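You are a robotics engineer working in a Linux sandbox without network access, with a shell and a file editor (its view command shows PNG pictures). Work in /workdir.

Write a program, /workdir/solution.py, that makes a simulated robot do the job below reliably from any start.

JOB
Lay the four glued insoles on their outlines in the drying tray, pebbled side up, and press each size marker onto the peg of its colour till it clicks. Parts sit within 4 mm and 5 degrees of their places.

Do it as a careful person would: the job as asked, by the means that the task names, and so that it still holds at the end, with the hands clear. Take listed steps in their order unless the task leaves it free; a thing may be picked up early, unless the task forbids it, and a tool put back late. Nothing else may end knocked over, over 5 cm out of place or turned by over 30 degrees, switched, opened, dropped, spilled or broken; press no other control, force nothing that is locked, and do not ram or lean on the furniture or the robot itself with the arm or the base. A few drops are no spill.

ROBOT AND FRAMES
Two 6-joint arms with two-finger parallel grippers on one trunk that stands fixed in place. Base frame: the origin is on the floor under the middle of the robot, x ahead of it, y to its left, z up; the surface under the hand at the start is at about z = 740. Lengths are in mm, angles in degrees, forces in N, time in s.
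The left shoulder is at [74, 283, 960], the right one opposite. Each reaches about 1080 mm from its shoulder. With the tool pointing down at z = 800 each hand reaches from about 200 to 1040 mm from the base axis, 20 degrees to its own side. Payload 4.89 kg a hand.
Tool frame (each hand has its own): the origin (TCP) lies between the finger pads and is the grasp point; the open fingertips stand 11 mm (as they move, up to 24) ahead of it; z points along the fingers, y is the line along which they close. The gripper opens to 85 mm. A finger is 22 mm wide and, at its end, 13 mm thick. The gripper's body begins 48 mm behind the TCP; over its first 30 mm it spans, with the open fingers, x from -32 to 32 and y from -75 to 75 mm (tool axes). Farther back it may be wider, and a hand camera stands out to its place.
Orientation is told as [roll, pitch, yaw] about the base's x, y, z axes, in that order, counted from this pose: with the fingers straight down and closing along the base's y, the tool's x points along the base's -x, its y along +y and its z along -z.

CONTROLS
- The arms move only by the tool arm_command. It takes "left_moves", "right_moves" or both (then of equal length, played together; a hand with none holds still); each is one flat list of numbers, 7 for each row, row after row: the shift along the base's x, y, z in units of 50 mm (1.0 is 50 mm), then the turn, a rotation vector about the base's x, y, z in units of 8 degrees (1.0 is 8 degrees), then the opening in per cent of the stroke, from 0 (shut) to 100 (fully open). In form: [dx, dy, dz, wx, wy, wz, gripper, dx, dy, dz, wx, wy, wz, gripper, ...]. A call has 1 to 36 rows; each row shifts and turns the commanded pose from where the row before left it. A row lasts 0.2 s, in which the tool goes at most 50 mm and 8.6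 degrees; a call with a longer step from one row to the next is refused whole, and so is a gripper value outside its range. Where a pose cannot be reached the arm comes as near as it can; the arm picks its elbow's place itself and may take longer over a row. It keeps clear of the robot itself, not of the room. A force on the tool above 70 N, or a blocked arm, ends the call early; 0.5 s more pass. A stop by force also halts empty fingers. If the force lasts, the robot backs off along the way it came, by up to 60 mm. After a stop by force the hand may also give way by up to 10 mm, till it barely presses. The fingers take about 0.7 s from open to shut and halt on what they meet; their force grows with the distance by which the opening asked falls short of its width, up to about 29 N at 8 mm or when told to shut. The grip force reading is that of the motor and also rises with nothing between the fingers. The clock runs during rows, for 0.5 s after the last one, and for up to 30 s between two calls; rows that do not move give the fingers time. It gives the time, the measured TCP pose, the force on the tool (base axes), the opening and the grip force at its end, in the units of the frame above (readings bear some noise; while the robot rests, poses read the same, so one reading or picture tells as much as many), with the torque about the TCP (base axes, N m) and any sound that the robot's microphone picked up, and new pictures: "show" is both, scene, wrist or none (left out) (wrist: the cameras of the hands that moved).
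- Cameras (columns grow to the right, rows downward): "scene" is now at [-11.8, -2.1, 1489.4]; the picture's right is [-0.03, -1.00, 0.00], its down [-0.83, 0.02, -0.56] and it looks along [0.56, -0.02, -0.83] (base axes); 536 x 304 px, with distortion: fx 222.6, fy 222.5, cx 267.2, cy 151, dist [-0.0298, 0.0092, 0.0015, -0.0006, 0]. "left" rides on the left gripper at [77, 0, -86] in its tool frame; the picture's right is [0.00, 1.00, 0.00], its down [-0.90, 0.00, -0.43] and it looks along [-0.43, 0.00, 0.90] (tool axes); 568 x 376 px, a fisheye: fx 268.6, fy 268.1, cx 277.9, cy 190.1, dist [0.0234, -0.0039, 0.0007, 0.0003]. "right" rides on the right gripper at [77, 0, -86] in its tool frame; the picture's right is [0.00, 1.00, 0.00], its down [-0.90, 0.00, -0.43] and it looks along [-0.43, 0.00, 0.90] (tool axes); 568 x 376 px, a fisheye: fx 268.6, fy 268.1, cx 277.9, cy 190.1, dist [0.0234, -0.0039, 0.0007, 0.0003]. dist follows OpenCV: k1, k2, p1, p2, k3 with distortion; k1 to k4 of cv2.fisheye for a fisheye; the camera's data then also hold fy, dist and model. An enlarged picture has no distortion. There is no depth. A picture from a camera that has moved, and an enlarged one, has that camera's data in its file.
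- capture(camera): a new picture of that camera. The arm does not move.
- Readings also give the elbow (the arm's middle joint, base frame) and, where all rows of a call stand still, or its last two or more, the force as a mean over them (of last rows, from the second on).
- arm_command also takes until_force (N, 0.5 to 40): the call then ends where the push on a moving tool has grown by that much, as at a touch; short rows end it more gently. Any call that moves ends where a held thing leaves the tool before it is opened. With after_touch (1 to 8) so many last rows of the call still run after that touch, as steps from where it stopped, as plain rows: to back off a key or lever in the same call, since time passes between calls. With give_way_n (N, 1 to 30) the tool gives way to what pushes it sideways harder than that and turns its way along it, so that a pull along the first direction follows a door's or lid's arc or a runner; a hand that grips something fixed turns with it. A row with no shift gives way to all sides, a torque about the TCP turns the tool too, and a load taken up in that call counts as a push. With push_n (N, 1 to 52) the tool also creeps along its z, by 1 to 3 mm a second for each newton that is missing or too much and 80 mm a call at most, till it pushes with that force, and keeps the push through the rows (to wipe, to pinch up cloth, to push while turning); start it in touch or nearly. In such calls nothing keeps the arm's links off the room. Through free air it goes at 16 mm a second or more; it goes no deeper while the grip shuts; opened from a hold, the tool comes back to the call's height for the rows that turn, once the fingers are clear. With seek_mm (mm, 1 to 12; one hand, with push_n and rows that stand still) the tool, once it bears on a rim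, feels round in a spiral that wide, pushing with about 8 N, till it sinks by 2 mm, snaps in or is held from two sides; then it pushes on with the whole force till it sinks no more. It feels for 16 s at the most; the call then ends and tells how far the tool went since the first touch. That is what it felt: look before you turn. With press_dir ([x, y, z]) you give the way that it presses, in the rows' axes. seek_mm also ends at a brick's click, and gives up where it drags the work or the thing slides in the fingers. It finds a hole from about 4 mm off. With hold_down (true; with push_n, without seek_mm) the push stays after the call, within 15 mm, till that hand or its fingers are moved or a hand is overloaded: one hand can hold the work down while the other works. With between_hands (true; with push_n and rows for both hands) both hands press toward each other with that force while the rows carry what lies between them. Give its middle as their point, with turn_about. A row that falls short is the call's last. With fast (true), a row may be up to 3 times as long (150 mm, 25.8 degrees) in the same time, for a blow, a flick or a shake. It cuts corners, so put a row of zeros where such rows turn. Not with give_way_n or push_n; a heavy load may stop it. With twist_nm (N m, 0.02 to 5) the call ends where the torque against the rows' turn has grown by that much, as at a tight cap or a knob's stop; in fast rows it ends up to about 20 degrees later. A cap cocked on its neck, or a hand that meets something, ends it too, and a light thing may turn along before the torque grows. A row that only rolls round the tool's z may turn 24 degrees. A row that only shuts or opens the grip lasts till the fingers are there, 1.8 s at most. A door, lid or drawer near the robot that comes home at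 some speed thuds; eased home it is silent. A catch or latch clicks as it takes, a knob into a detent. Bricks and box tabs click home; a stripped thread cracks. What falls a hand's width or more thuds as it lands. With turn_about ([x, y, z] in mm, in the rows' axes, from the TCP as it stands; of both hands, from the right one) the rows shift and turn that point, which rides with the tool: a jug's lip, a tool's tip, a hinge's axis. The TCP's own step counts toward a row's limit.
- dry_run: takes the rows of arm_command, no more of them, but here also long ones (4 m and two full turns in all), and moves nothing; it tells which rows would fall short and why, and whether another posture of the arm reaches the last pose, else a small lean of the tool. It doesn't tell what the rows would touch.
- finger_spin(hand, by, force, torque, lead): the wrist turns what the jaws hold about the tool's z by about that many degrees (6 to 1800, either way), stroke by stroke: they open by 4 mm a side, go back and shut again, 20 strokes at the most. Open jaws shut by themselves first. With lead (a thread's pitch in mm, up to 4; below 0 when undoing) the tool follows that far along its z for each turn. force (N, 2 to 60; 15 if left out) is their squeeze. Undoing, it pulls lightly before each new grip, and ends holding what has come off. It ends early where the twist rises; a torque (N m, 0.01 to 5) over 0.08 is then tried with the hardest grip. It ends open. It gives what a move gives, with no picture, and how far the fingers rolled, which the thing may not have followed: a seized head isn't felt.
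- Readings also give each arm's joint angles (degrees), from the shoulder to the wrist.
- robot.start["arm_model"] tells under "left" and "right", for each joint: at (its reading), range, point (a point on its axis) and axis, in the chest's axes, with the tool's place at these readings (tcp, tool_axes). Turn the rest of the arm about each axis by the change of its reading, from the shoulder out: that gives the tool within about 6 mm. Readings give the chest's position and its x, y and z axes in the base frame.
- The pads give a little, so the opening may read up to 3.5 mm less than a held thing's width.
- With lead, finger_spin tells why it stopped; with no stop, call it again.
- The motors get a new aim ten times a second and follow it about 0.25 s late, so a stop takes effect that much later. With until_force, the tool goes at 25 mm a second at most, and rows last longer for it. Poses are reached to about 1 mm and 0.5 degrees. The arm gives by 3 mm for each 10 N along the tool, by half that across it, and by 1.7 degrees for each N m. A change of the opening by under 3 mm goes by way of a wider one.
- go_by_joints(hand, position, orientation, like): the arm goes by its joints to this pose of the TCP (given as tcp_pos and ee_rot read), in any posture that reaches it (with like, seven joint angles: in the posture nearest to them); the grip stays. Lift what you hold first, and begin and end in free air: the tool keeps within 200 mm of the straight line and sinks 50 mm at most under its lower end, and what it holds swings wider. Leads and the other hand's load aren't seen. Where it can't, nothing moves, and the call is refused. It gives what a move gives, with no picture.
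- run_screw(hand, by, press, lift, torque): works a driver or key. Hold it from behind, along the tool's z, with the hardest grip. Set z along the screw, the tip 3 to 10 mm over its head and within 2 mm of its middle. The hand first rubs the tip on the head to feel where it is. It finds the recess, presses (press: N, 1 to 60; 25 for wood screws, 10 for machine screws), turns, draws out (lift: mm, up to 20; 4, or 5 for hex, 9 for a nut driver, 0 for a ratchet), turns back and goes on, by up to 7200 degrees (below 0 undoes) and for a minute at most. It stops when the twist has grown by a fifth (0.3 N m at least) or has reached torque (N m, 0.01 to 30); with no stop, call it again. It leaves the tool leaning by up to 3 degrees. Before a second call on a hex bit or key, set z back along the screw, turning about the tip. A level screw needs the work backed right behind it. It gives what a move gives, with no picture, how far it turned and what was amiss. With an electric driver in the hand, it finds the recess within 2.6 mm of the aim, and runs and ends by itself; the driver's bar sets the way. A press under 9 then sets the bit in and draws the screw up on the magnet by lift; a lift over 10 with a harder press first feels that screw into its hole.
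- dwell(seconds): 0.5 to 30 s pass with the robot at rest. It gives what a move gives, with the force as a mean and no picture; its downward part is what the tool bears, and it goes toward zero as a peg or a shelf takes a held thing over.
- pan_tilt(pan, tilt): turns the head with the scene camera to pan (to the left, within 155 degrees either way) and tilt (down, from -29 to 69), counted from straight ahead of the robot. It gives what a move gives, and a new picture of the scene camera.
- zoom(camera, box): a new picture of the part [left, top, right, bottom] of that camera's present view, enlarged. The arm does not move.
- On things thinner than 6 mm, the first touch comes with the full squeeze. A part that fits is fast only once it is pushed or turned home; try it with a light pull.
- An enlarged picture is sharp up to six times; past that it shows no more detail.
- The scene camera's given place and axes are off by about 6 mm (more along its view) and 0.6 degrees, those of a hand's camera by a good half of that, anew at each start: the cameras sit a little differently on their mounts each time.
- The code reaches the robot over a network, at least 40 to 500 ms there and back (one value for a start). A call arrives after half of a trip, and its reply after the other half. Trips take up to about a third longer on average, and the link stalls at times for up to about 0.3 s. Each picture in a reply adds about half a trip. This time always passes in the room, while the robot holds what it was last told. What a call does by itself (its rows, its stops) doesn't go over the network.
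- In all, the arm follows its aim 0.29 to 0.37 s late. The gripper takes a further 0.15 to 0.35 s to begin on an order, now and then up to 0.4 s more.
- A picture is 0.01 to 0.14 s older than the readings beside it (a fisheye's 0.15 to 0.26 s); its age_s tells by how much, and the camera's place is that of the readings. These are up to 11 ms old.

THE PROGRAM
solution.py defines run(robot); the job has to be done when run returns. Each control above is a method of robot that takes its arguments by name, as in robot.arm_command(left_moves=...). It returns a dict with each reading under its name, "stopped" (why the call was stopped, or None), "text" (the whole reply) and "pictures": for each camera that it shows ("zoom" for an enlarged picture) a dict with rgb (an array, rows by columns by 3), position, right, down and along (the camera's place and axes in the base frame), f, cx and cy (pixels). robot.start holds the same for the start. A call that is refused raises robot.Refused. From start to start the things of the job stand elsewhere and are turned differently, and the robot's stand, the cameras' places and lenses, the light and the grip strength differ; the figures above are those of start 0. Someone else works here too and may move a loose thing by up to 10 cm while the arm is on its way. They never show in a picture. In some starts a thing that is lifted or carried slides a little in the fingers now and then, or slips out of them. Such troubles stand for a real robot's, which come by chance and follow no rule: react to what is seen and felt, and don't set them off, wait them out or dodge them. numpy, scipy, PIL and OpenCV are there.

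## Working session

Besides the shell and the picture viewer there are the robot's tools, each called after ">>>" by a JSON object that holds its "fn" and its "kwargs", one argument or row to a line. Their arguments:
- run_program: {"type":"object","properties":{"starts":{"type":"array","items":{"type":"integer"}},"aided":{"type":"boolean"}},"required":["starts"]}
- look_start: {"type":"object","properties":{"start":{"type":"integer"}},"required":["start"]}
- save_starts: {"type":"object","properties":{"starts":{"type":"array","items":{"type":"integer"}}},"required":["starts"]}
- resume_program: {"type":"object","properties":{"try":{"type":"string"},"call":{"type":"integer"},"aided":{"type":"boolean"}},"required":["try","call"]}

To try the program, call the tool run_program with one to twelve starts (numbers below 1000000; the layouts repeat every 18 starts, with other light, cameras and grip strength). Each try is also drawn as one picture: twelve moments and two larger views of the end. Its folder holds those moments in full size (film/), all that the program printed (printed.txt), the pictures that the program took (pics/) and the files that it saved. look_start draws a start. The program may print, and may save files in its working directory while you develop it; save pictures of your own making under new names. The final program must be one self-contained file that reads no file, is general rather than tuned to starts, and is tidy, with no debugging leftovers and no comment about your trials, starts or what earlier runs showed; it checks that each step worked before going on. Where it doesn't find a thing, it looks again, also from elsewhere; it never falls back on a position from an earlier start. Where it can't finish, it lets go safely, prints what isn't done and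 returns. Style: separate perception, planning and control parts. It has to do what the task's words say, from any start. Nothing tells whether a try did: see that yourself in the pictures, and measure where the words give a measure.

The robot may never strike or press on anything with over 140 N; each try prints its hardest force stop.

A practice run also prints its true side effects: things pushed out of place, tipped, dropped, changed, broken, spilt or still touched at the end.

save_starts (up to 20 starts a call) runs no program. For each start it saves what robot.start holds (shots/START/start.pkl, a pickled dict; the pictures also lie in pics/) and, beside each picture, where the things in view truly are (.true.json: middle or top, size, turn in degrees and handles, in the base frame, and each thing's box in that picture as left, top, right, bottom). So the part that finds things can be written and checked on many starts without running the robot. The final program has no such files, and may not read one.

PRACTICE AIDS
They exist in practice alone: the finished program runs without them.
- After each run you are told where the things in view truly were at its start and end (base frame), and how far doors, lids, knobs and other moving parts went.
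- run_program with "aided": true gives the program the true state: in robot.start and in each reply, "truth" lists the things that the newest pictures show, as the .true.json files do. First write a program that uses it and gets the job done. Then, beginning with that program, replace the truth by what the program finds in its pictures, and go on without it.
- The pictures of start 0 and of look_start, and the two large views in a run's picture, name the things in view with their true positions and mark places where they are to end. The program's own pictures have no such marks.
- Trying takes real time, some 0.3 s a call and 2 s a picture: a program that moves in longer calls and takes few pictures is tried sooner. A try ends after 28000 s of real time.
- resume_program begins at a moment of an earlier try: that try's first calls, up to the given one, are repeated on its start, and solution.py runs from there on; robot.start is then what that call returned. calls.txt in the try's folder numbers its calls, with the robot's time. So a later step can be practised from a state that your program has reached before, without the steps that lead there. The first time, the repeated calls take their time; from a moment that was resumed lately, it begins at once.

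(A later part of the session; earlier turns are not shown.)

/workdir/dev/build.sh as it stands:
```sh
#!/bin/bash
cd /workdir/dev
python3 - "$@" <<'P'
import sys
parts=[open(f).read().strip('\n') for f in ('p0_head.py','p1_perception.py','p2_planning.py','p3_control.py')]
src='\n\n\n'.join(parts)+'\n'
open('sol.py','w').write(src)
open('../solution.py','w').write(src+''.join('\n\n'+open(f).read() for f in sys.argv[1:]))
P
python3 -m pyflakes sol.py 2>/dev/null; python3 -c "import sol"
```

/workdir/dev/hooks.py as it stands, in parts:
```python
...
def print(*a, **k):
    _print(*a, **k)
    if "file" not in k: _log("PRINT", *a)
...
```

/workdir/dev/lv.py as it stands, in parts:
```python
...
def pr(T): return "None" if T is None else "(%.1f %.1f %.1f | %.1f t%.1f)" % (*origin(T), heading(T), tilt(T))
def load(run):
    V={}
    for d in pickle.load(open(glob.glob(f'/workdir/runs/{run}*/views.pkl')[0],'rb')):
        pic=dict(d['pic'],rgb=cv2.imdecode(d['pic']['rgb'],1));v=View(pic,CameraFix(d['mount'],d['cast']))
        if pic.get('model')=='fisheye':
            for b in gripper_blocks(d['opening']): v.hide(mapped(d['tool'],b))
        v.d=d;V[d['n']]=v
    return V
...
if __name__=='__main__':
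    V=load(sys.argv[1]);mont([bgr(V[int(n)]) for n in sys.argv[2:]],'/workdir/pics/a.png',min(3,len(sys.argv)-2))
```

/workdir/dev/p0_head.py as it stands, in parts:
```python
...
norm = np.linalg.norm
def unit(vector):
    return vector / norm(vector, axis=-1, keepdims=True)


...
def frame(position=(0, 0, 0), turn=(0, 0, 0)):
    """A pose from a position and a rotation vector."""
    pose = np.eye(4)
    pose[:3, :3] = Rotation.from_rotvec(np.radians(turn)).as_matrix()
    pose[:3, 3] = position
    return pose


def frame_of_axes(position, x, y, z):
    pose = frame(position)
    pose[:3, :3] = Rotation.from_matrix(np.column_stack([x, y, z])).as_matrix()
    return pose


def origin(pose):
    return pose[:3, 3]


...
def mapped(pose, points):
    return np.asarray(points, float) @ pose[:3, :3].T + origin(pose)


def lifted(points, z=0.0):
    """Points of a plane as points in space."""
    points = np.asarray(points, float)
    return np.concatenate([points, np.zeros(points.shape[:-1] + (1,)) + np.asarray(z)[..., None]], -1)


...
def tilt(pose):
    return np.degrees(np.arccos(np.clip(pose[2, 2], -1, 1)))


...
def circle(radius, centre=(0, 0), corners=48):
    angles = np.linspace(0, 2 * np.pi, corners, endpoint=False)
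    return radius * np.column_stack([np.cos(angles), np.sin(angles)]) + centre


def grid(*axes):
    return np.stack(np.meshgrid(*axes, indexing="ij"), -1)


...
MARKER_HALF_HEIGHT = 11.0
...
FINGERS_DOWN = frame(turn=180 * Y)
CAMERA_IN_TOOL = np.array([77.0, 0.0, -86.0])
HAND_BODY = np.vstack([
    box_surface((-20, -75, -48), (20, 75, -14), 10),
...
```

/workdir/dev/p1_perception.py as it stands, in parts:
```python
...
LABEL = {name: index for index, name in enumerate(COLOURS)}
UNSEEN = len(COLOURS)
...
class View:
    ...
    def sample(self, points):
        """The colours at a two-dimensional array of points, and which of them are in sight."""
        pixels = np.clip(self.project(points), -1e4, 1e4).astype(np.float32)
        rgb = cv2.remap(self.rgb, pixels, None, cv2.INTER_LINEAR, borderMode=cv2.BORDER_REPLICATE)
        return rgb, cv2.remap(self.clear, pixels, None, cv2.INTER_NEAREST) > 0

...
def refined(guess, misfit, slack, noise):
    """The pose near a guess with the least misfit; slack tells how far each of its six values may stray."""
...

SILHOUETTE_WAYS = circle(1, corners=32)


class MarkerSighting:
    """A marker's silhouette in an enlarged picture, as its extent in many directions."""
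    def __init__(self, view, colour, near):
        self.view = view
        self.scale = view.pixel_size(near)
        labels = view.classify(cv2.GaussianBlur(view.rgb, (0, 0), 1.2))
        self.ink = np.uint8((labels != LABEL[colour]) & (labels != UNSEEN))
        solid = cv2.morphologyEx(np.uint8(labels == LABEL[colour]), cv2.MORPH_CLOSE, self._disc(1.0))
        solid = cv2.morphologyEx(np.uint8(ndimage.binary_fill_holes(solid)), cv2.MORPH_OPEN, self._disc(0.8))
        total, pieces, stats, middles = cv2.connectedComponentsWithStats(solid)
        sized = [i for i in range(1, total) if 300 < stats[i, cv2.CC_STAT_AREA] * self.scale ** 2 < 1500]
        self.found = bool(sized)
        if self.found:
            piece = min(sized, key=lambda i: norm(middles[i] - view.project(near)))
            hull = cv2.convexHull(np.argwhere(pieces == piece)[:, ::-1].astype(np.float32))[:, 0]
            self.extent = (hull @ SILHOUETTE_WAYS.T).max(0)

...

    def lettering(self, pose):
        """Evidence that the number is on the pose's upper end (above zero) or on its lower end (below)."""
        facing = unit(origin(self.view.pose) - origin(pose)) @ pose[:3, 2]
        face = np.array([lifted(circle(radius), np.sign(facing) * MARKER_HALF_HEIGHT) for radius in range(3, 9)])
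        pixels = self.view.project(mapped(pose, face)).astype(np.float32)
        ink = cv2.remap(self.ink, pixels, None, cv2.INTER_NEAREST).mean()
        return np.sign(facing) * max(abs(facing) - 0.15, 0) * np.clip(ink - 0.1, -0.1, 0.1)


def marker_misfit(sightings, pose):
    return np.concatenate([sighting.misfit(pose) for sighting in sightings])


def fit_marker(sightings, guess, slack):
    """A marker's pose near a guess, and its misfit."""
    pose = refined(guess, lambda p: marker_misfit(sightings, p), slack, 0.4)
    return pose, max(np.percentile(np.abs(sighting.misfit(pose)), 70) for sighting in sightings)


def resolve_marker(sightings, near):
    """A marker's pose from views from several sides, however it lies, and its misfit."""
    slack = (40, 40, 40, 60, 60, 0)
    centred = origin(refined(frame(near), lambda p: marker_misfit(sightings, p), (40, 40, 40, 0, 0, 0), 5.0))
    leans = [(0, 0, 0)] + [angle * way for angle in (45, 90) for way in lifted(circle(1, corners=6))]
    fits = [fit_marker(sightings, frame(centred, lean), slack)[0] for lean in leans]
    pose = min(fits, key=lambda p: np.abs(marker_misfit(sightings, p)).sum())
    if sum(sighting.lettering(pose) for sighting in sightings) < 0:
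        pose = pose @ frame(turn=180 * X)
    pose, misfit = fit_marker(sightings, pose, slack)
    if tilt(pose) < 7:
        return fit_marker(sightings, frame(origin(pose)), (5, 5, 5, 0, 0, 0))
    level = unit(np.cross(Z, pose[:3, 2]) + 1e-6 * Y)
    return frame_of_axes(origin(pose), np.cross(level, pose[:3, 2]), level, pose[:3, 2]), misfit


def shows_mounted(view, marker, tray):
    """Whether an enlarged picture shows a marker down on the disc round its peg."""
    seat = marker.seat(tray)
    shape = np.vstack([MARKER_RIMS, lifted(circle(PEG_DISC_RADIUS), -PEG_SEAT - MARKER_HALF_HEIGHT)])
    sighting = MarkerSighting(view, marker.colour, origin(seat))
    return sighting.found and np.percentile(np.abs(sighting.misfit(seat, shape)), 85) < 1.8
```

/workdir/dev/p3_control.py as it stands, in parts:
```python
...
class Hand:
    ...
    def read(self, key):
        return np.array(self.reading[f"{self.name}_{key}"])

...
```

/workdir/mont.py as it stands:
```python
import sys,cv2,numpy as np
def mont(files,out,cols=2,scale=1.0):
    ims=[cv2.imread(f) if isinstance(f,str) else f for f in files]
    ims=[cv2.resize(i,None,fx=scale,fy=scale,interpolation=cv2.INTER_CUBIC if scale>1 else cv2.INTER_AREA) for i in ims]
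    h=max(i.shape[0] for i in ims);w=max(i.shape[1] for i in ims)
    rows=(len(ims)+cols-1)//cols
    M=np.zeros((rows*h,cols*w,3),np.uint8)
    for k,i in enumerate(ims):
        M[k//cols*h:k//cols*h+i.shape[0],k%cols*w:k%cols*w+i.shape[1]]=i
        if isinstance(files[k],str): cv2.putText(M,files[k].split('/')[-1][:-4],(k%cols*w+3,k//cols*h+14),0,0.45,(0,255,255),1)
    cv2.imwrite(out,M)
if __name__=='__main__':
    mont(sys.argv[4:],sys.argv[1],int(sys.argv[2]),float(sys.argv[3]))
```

View /workdir/runs/009_start1/film.png

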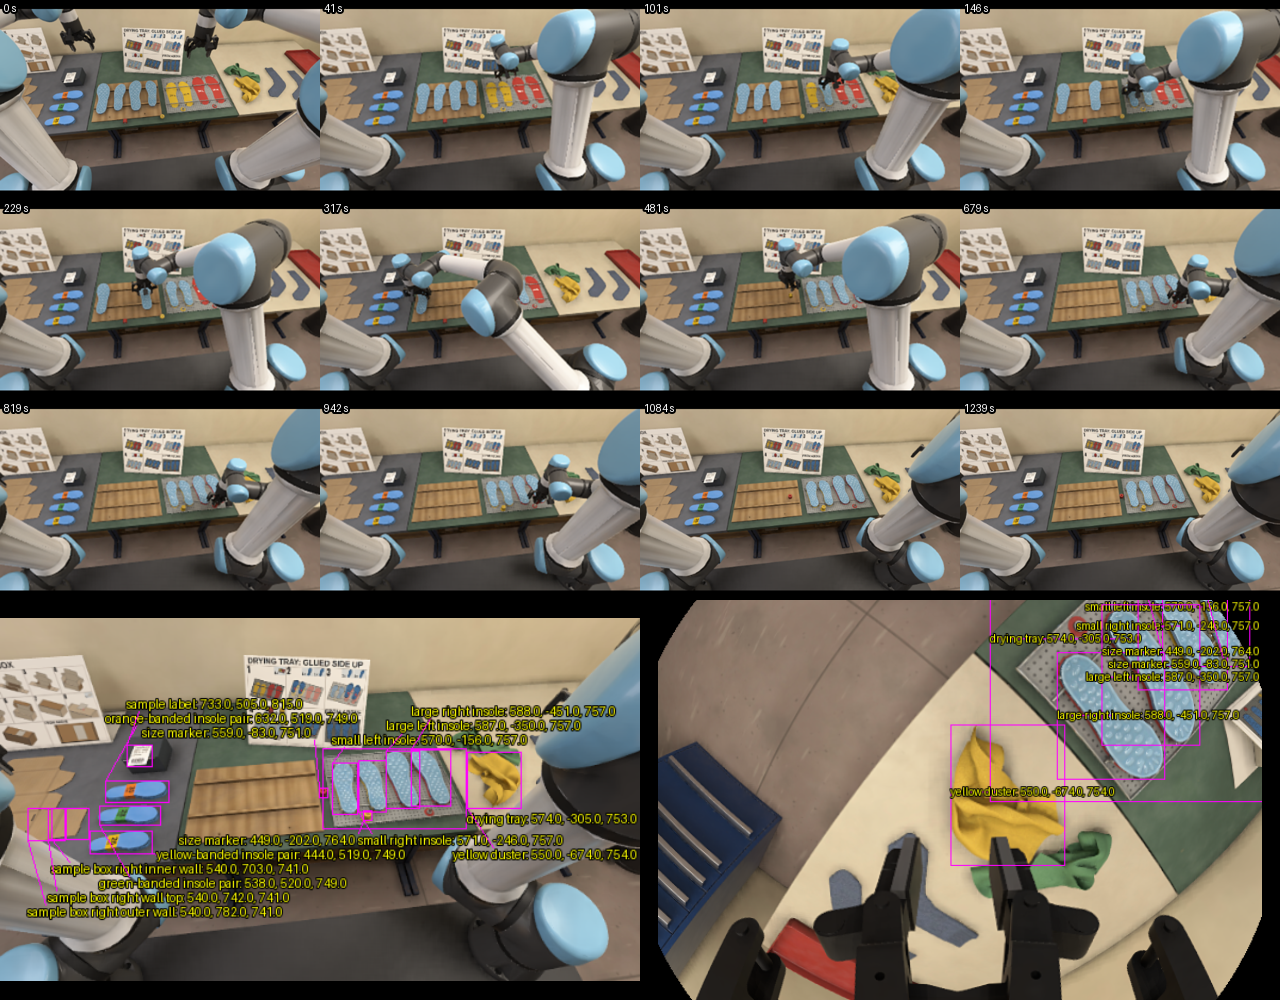

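```bash
cd /workdir; cat > solution.py <<'E'
import numpy as np
def run(robot):
    def show(tag, r, pic=False):
        print(tag, r["right_tcp_pos"], r["right_ee_rot"], "F", r["right_wrist_force"], "T", r["right_wrist_torque"], "op", r["right_opening"], "heard", r.get("heard"), "|", (r.get("stopped") or "")[:90])
        if pic:
            c = robot.capture(camera="right")
            print("   ", [(x["centre"], x["tilt"], x["foot_top_z"]) for x in c.get("truth", []) if x["name"] == "size marker"])
    def go(d, n, g=0, **k):
        return robot.arm_command(right_moves=[d[0]/50/n, d[1]/50/n, d[2]/50/n, 0, 0, 0, g] * n, **k)
    print(robot.start["text"])
    show("start", robot.start, True)
    show("dwell", robot.dwell(seconds=0.6))
    show("up 1.5", go((0, 0, 1.5), 2)); show("dwell", robot.dwell(seconds=0.6))
    for i in range(5):
        show("up 1", go((0, 0, 1), 2), i in (1, 4))
    show("down", go((0, 0, -12), 8, until_force=8), True)
    show("down", go((0, 0, -8), 8, until_force=13), True)
    show("dwell", robot.dwell(seconds=0.6))
    for i in range(5):
        show("up 1", go((0, 0, 1), 2), i in (4,))
    show("down", go((0, 0, -4), 2), True)
    show("open", go((0, 0, 0), 1, 38), True)
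E
```

```text
(no output)
```

>>> {"fn": "resume_program", "kwargs": {
  "try": "009_start1",
  "call": 253,
  "aided": true
}}

```text
start 1: the program ran to its end; ended at 573 s after 26 calls; force stops 0; side effects: dr tray is still touched; picture: runs/010_start1/film.png
truly, at the start (base frame, mm): drying tray middle [574.0, -305.0, 753.0], turned -90.0 degrees; small left insole middle [577.0, 184.0, 764.0], turned -92.0 degrees; small right insole middle [585.0, -20.0, 764.0], turned -91.0 degrees; large left insole middle [581.0, 82.0, 764.0], turned -88.0 degrees; large right insole middle [581.0, 290.0, 764.0], turned -89.0 degrees; size marker middle [408.0, -69.0, 755.0], turned -167.0 degrees; size marker middle [402.0, 146.0, 752.0], turned -91.0 degrees; sample label middle [733.0, 505.0, 815.0], turned -90.0 degrees; label feeder middle [771.0, 504.0, 777.0], turned -90.0 degrees; orange-banded insole pair middle [632.0, 519.0, 749.0], turned -178.0 degrees; insole board middle [565.0, 135.0, 750.0], turned -90.0 degrees; green-banded insole pair middle [538.0, 520.0, 749.0], turned 178.0 degrees; yellow-banded insole pair middle [444.0, 519.0, 749.0], turned -177.0 degrees
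truly, at the end (base frame, mm): drying tray middle [574.0, -305.0, 753.0], turned -90.0 degrees; small left insole middle [570.0, -156.0, 757.0], turned -89.0 degrees; small right insole middle [570.0, -246.0, 757.0], turned -90.0 degrees; large left insole middle [589.0, -356.0, 766.0], turned -90.0 degrees; large right insole middle [581.0, 290.0, 764.0], turned -89.0 degrees; size marker middle [408.0, -70.0, 755.0], turned -169.0 degrees; size marker middle [402.0, 146.0, 752.0], turned -91.0 degrees; yellow-banded insole pair middle [444.0, 519.0, 749.0], turned -177.0 degrees; sample box right inner wall middle [540.0, 703.0, 741.0], turned to 0.0 degrees (shut 90.0, open 0.0); green-banded insole pair middle [538.0, 520.0, 749.0], turned 178.0 degrees; sample box right wall top middle [540.0, 742.0, 741.0], turned to 0.0 degrees (shut 90.0, open 0.0); sample box right front ear middle [448.0, 797.0, 741.0], turned to -0.0 degrees (shut 90.0, open 0.0); sample box right outer wall middle [540.0, 782.0, 741.0], turned to -0.0 degrees (shut 90.0, open 0.0); orange-banded insole pair middle [632.0, 519.0, 749.0], turned -178.0 degrees; insole board middle [565.0, 135.0, 750.0], turned -90.0 degrees; sample label middle [733.0, 505.0, 815.0], turned -90.0 degrees
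truly, parts that move: sample box right inner wall turns from 90 (shut) to 0 (open) degrees: 0 at the start, 0 to 0 on the way, 0 at the end; sample box right wall top turns from 90 (shut) to 0 (open) degrees: 0 at the start, 0 to 0 on the way, 0 at the end; sample box right front ear turns from 90 (shut) to 0 (open) degrees: -0 at the start, -0 to -0 on the way, -0 at the end; sample box right outer wall turns from 90 (shut) to 0 (open) degrees: -0 at the start, -0 to -0 on the way, -0 at the end
1.9, 2.1, 5.1] T [0.01, 0.02, -0.01] op 0.2 heard None | 
up 1 [453.3, -229.7, 770.0] [0.6, -0.5, 0.1] F [0.8, 1.7, 2.5] T [0.04, -0.01, -0.04] op 0.2 heard None | 
up 1 [452.4, -229.9, 770.0] [0.6, -0.3, 0.1] F [0.4, 0.2, 0.1] T [-0.02, 0.02, -0.01] op 0.2 heard None | 
    [([408.0, -70.0, 755.0], 26, [739.0, 771.0]), ([402.0, 146.0, 752.0], 88, [735.0, 769.0])]
up 1 [452.1, -229.9, 771.0] [0.6, -0.3, 0.1] F [0.3, 0.4, 0.6] T [0.02, 0.03, 0.04] op 0.2 heard None | 
up 1 [452.4, -229.8, 772.1] [0.6, -0.3, 0.1] F [-0.3, 0.3, -0.2] T [0.02, 0.0, 0.01] op 0.2 heard None | 
up 1 [452.2, -229.9, 773.0] [0.6, -0.3, 0.1] F [0.3, -0.2, 0.7] T [-0.01, -0.02, 0.02] op 0.2 heard None | 
    [([408.0, -70.0, 755.0], 26, [739.0, 771.0]), ([402.0, 146.0, 752.0], 88, [735.0, 769.0])]
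down [452.7, -229.9, 769.9] [0.6, -0.3, 0.1] F [0.8, 0.3, 0.6] T [0.01, 0.01, 0.02] op 0.2 heard None | stopped in row 6 (right hand): the force on the tool changed by as much as was asked; the 
    [([408.0, -70.0, 755.0], 26, [739.0, 771.0]), ([402.0, 146.0, 752.0], 88, [735.0, 769.0])]
down [452.8, -230.4, 770.1] [0.7, -0.1, 0.1] F [-0.5, 0.1, 0.7] T [0.01, 0.02, 0.02] op 0.2 heard None | stopped in row 7 (right hand): the force on the tool changed by as much as was asked; the 
    [([408.0, -70.0, 755.0], 26, [739.0, 771.0]), ([402.0, 146.0, 752.0], 88, [735.0, 769.0])]
dwell [452.9, -230.4, 770.1] [0.7, -0.1, 0.1] F [0.1, -0.1, 0.5] T [-0.04, 0.03, -0.03] op 0.2 heard None | 
up 1 [452.0, -230.3, 771.2] [0.7, -0.2, 0.1] F [0.6, 0.0, 0.1] T [0.0, 0.01, -0.03] op 0.2 heard None | 
up 1 [453.0, -230.6, 772.1] [0.7, -0.1, 0.1] F [-0.3, -0.1, 0.2] T [-0.02, -0.02, 0.01] op 0.2 heard None | 
up 1 [452.8, -230.6, 773.2] [0.7, -0.1, 0.1] F [-0.6, 0.5, -0.1] T [0.0, 0.04, 0.0] op 0.2 heard None | 
up 1 [451.6, -230.3, 774.9] [0.7, -0.2, 0.1] F [-0.7, -0.5, 0.4] T [0.01, 0.0, 0.02] op 0.2 heard None | 
up 1 [451.6, -230.3, 774.9] [0.7, -0.2, 0.1] F [-0.5, 0.6, 0.3] T [0.03, 0.0, -0.02] op 0.2 heard None | 
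    [([408.0, -70.0, 755.0], 26, [739.0, 771.0]), ([402.0, 146.0, 752.0], 88, [735.0, 769.0])]
down [451.8, -230.5, 771.7] [0.7, -0.2, 0.1] F [0.5, 0.1, -0.5] T [0.03, 0.01, 0.0] op 0.2 heard None | 
    [([408.0, -70.0, 755.0], 26, [739.0, 771.0]), ([402.0, 146.0, 752.0], 88, [735.0, 769.0])]
open [451.9, -231.1, 774.1] [0.8, -0.2, 0.1] F [-1.5, -2.9, 7.4] T [0.15, 0.01, 0.04] op 32.2 heard None | 
    [([408.0, -70.0, 755.0], 26, [739.0, 771.0]), ([402.0, 146.0, 752.0], 88, [735.0, 769.0])]
```

```bash
cd /workdir/dev; cat > t_letter.py <<'E'
from lv import *
def face_ink(s, pose):
    facing = unit(origin(s.view.pose) - origin(pose)) @ pose[:3, 2]
    face = grid(*[np.arange(-9, 9.1, 0.25)] * 2)
    rgb, _ = s.view.sample(mapped(pose, lifted(face, np.sign(facing) * MARKER_HALF_HEIGHT)))
    radius = norm(face, axis=-1)
    chroma = s.view.chroma(cv2.GaussianBlur(rgb, (0, 0), 1))
    body = np.median(chroma[(radius > 8) & (radius < 10.5)], axis=0)
    d = norm(chroma - body, axis=-1) * (radius < 9)
    ink = face[d > 0.35]
    spread = np.sqrt(ink.var(0).sum()) if len(ink) > 20 else 0
    return facing, len(ink) / 16, spread, np.hstack([np.uint8(rgb)[..., ::-1], np.uint8(np.clip(d * 255, 0, 255))[..., None].repeat(3, -1)]), body
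ims = []
for run, groups in (('009_start1', [('yellow', (202, 205, 209), (408, -69, 755)), ('red', (267, 270, 274), (402, 146, 752)), ('yellow', (229, 232, 236), (565, -13, 759)), ('red', (295, 298, 302), (559, -15, 759)), ('red', (504, 507, 511), (559, -83, 751))]),):
    V = load(run)
    for col, ns, near in groups:
        near = np.array(near, float)
        S = [MarkerSighting(V[n], col, near) for n in ns]
        pose, m = resolve_marker(S, near)
        print(col, pr(pose), round(m, 2))
        for s in S:
            f, a, sp, im, body = face_ink(s, pose); print('    facing %.2f area %.0f spread %.1f' % (f, a, sp), body); ims.append(im)
mont(ims, '/workdir/pics/a.png', 3, 2.5)
E
python3 t_letter.py; grep -n " marker \[" ../runs/00[68]*/log.txt ../runs/009_start0/log.txt | cut -c1-220
```

```text
yellow (408.7 -68.2 755.4 | -177.5 t24.3) 0.44
    facing 0.98 area 62 spread 5.3 [ 0.17 -0.82]
    facing 0.69 area 60 spread 5.3 [ 0.17 -0.89]
    facing 0.85 area 68 spread 5.3 [ 0.17 -1.01]
red (403.5 146.6 752.8 | 1.7 t89.4) 0.91
    facing -0.28 area 85 spread 4.8 [ 0.68 -0.11]
    facing 0.39 area 52 spread 6.6 [ 0.51 -0.16]
    facing -0.16 area 74 spread 4.6 [ 0.53 -0.11]
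yellow (565.2 -12.6 759.6 | 0.0 t0.0) 0.57
    facing 0.91 area 65 spread 5.3 [ 0.18 -0.97]
    facing 0.90 area 61 spread 5.3 [ 0.17 -0.78]
    facing 0.90 area 65 spread 5.3 [ 0.17 -0.81]
red (559.8 -14.1 760.8 | 0.0 t0.0) 0.54
    facing 0.91 area 46 spread 2.8 [ 0.85 -0.1 ]
    facing 0.90 area 42 spread 2.6 [ 0.73 -0.02]
    facing 0.90 area 39 spread 2.6 [ 0.67 -0.06]
red (558.9 -82.2 752.1 | 171.6 t178.9) 1.12
    facing -0.92 area 11 spread 1.5 [ 0.84 -0.1 ]
    facing -0.90 area 1 spread 0.0 [ 0.69 -0.01]
    facing -0.92 area 1 spread 0.0 [ 0.64 -0.05]
../runs/009_start0/log.txt:207:[165|373]  marker [158, 161, 165] (339.1 92.8 751.8 | 0.0 t0.0) [0. 0. 1.] 0.59 [np.float64(0.076), np.float64(0.076), np.float64(0.076)] true[339.0, 93.0, 751.0] y-127.0 t0 z[740.0, 762.0]
../runs/009_start0/log.txt:236:[201|454]  marker [194, 197, 201] (382.0 274.8 759.6 | 0.0 t0.0) [0. 0. 1.] 0.71 [np.float64(0.076), np.float64(0.075), np.float64(0.076)] true[382.0, 275.0, 759.0] y70.0 t0 z[748.0, 770.0]
```

View /workdir/pics/a.png

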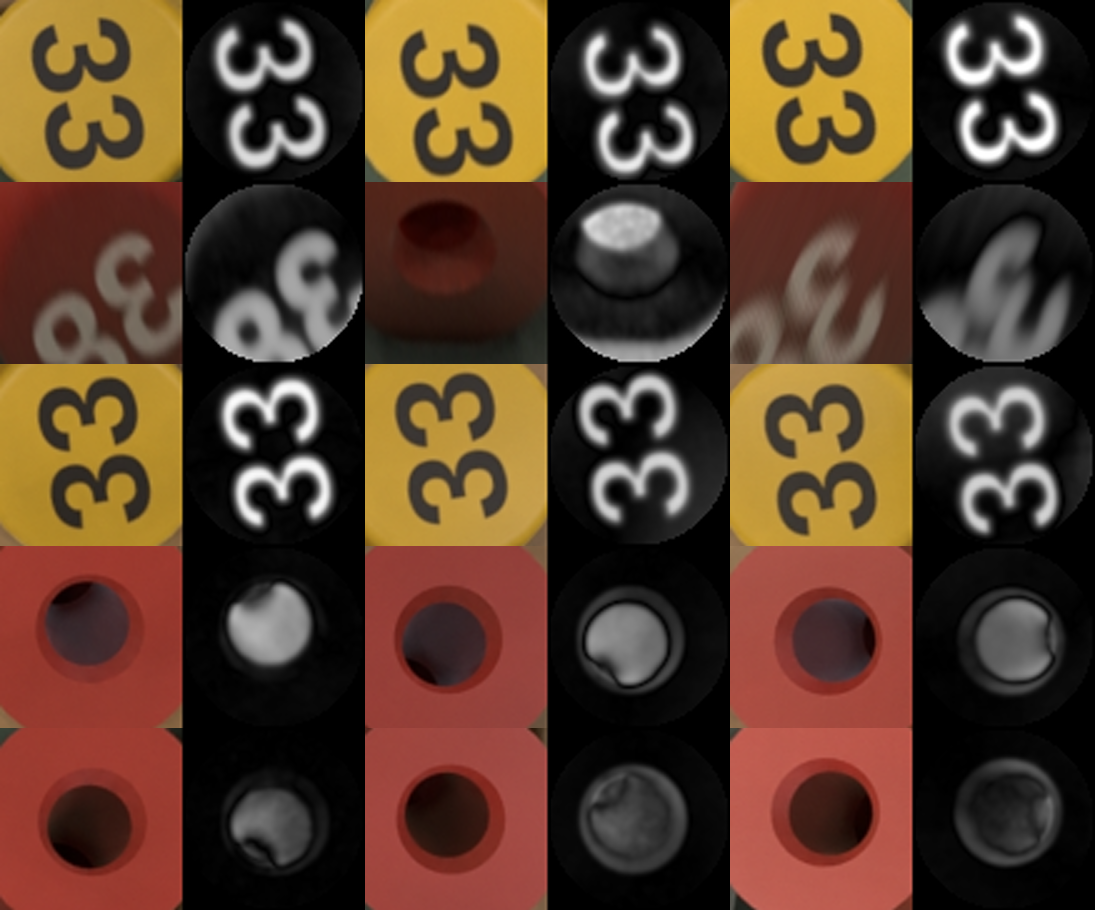

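```bash
cd /workdir/dev; python3 - <<'E'
import re
def sub(f, a, b, n=1):
    s = open(f).read(); assert s.count(a) >= 1, (f, a); open(f, 'w').write(s.replace(a, b) if n == 0 else s.replace(a, b, n))
sub('p0_head.py', "CAMERA_IN_TOOL = np.array([77.0, 0.0, -86.0])\n", "")
P = 'p1_perception.py'
sub(P, "        self.ink = np.uint8((labels != LABEL[colour]) & (labels != UNSEEN))\n", "")
s = open(P).read()
a = s.index("    def lettering(self, pose):"); b = s.index("def marker_misfit")
s = s[:a] + '''    def facing(self, pose):
        """How squarely the camera sees the pose's upper end (above zero) or its lower end (below)."""
        return unit(origin(self.view.pose) - origin(pose)) @ pose[:3, 2]

    def shows_number(self, pose):
        """Whether the end in sight bears widely spread ink, rather than the small round socket."""
        cell = 0.25
        face = grid(*[np.arange(-10, 10.1, cell)] * 2)
        rgb, _ = self.view.sample(mapped(pose, lifted(face, np.sign(self.facing(pose)) * MARKER_HALF_HEIGHT)))
        chroma, radius = self.view.chroma(cv2.GaussianBlur(rgb, (0, 0), 1)), norm(face, axis=-1)
        body = np.median(chroma[(radius > 8) & (radius < 10)], axis=0)
        ink = face[(chroma @ body < 0.5 * body @ body) & (radius < 9)]
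        return len(ink) * cell ** 2 > 30 and np.median(norm(ink - np.median(ink, axis=0), axis=1)) > 4


''' + s[b:]
a = s.index("def resolve_marker"); b = s.index("def shows_mounted")
s = s[:a] + '''def marker_axis(sightings, near):
    """A marker's pose from views from several sides, however it lies, but with either end up."""
    centred = origin(refined(frame(near), lambda p: marker_misfit(sightings, p), (40, 40, 40, 0, 0, 0), 5.0))
    leans = [(0, 0, 0)] + [angle * way for angle in (45, 90) for way in lifted(circle(1, corners=6))]
    fits = [fit_marker(sightings, frame(centred, lean), TUMBLED_SLACK)[0] for lean in leans]
    return min(fits, key=lambda pose: np.abs(marker_misfit(sightings, pose)).sum())


def end_on(sightings, pose):
    """The sightings that see an end of the marker well enough to read it."""
    return [sighting for sighting in sightings if abs(sighting.facing(pose)) > 0.55]


def resolve_marker(sightings, pose):
    """A marker's pose with z toward its number and y level, and its misfit."""
    if sum(each.facing(pose) * (1 if each.shows_number(pose) else -1) for each in end_on(sightings, pose)) < 0:
        pose = pose @ frame(turn=180 * X)
    pose, misfit = fit_marker(sightings, pose, TUMBLED_SLACK)
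    for flip in (0, 180):
        if abs(tilt(pose) - flip) < 7:
            return fit_marker(sightings, frame(origin(pose), flip * Y), (5, 5, 5, 0, 0, 0))
    level = unit(np.cross(Z, pose[:3, 2]))
    return frame_of_axes(origin(pose), np.cross(level, pose[:3, 2]), level, pose[:3, 2]), misfit


''' + s[b:]
s = s.replace("SILHOUETTE_WAYS = circle(1, corners=32)\n", "SILHOUETTE_WAYS = circle(1, corners=32)\nTUMBLED_SLACK = (40, 40, 40, 60, 60, 0)\n")
open(P, 'w').write(s)
E
cat > t_letter.py <<'E'
from lv import *
for run, groups in (('009_start1', [('yellow', (202, 205, 209), (408, -69, 755)), ('red', (267, 270, 274), (402, 146, 752)), ('yellow', (229, 232, 236), (565, -13, 759)), ('red', (295, 298, 302), (559, -15, 759)), ('red', (504, 507, 511), (559, -83, 751))]),
   ('009_start0', [('yellow', (158,161,165), (339,93,751)), ('red', (194,197,201), (382,275,759))])):
    V = load(run)
    for col, ns, near in groups:
        near = np.array(near, float)
        S = [MarkerSighting(V[n], col, near) for n in ns]
        ax = marker_axis(S, near)
        pose, m = resolve_marker(S, ax)
        print(col, pr(ax), pr(pose), round(m, 2), [(round(s.facing(pose), 2), bool(s.shows_number(pose))) for s in S])
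E
./build.sh; python3 t_letter.py; cat t_mark.py | head -60
```

```text
yellow (408.7 -68.2 755.4 | -5.0 t24.3) (408.7 -68.2 755.4 | -177.5 t24.3) 0.44 [(np.float64(0.98), True), (np.float64(0.69), True), (np.float64(0.85), True)]
red (403.5 146.6 752.8 | -87.2 t89.4) (403.5 146.6 752.8 | 1.7 t89.4) 0.91 [(np.float64(-0.28), True), (np.float64(0.39), False), (np.float64(-0.16), True)]
yellow (565.2 -12.7 759.6 | 0.3 t0.9) (565.2 -12.6 759.6 | 0.0 t0.0) 0.57 [(np.float64(0.91), True), (np.float64(0.9), True), (np.float64(0.9), True)]
red (559.8 -14.1 760.8 | -0.3 t0.9) (559.8 -14.1 759.6 | 180.0 t180.0) 0.54 [(np.float64(-0.91), False), (np.float64(-0.9), False), (np.float64(-0.9), False)]
red (558.9 -82.2 753.3 | 0.0 t1.1) (558.8 -82.2 752.1 | 180.0 t180.0) 0.95 [(np.float64(-0.91), False), (np.float64(-0.91), False), (np.float64(-0.91), False)]
yellow (339.0 92.8 751.8 | 0.0 t0.9) (339.1 92.8 751.8 | 0.0 t0.0) 0.6 [(np.float64(0.91), True), (np.float64(0.91), True), (np.float64(0.91), True)]
red (382.0 274.8 759.6 | -0.0 t1.7) (382.0 274.8 759.6 | 0.0 t0.0) 0.7 [(np.float64(0.91), True), (np.float64(0.9), True), (np.float64(0.91), True)]
import pickle,sys,time,json;sys.path.append('..')
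exec(open('p0_head.py').read()+open('p1_perception.py').read())
from mont import mont
np.set_printoptions(precision=2,suppress=True,linewidth=200)
ims=[]
for st in (1,8):
    S=pickle.load(open(f'../runs/006_start{st}/shots.pkl','rb'))
    for k in range(0,len(S),3):
        G=S[k:k+3];near=G[0]['p']-(0,0,90)
        tr=[t for t in G[0]['truth'] if t['name']=='size marker'];print(tr)
        for col in PEGS:
            t=time.time()
            sg=[MarkerSighting(View(s['pic'],CameraFix()),col,near) for s in G]
            if all(s.found for s in sg):
                p,e=resolve_marker(sg,near);print(col,origin(p),p[:3,2],tilt(p),e,[s.lettering(p) for s in sg],time.time()-t)
                for s in sg:
                    im=np.uint8(s.view.rgb[...,::-1]).copy();im[s.painted>0]//=2
                    for q in s.view.project(mapped(p,MARKER_RIMS)): cv2.circle(im,tuple(np.int32(q)),1,(255,255,0),-1)
                    ims.append(im)
mont(ims,'../pics/a.png',3,.6)
```

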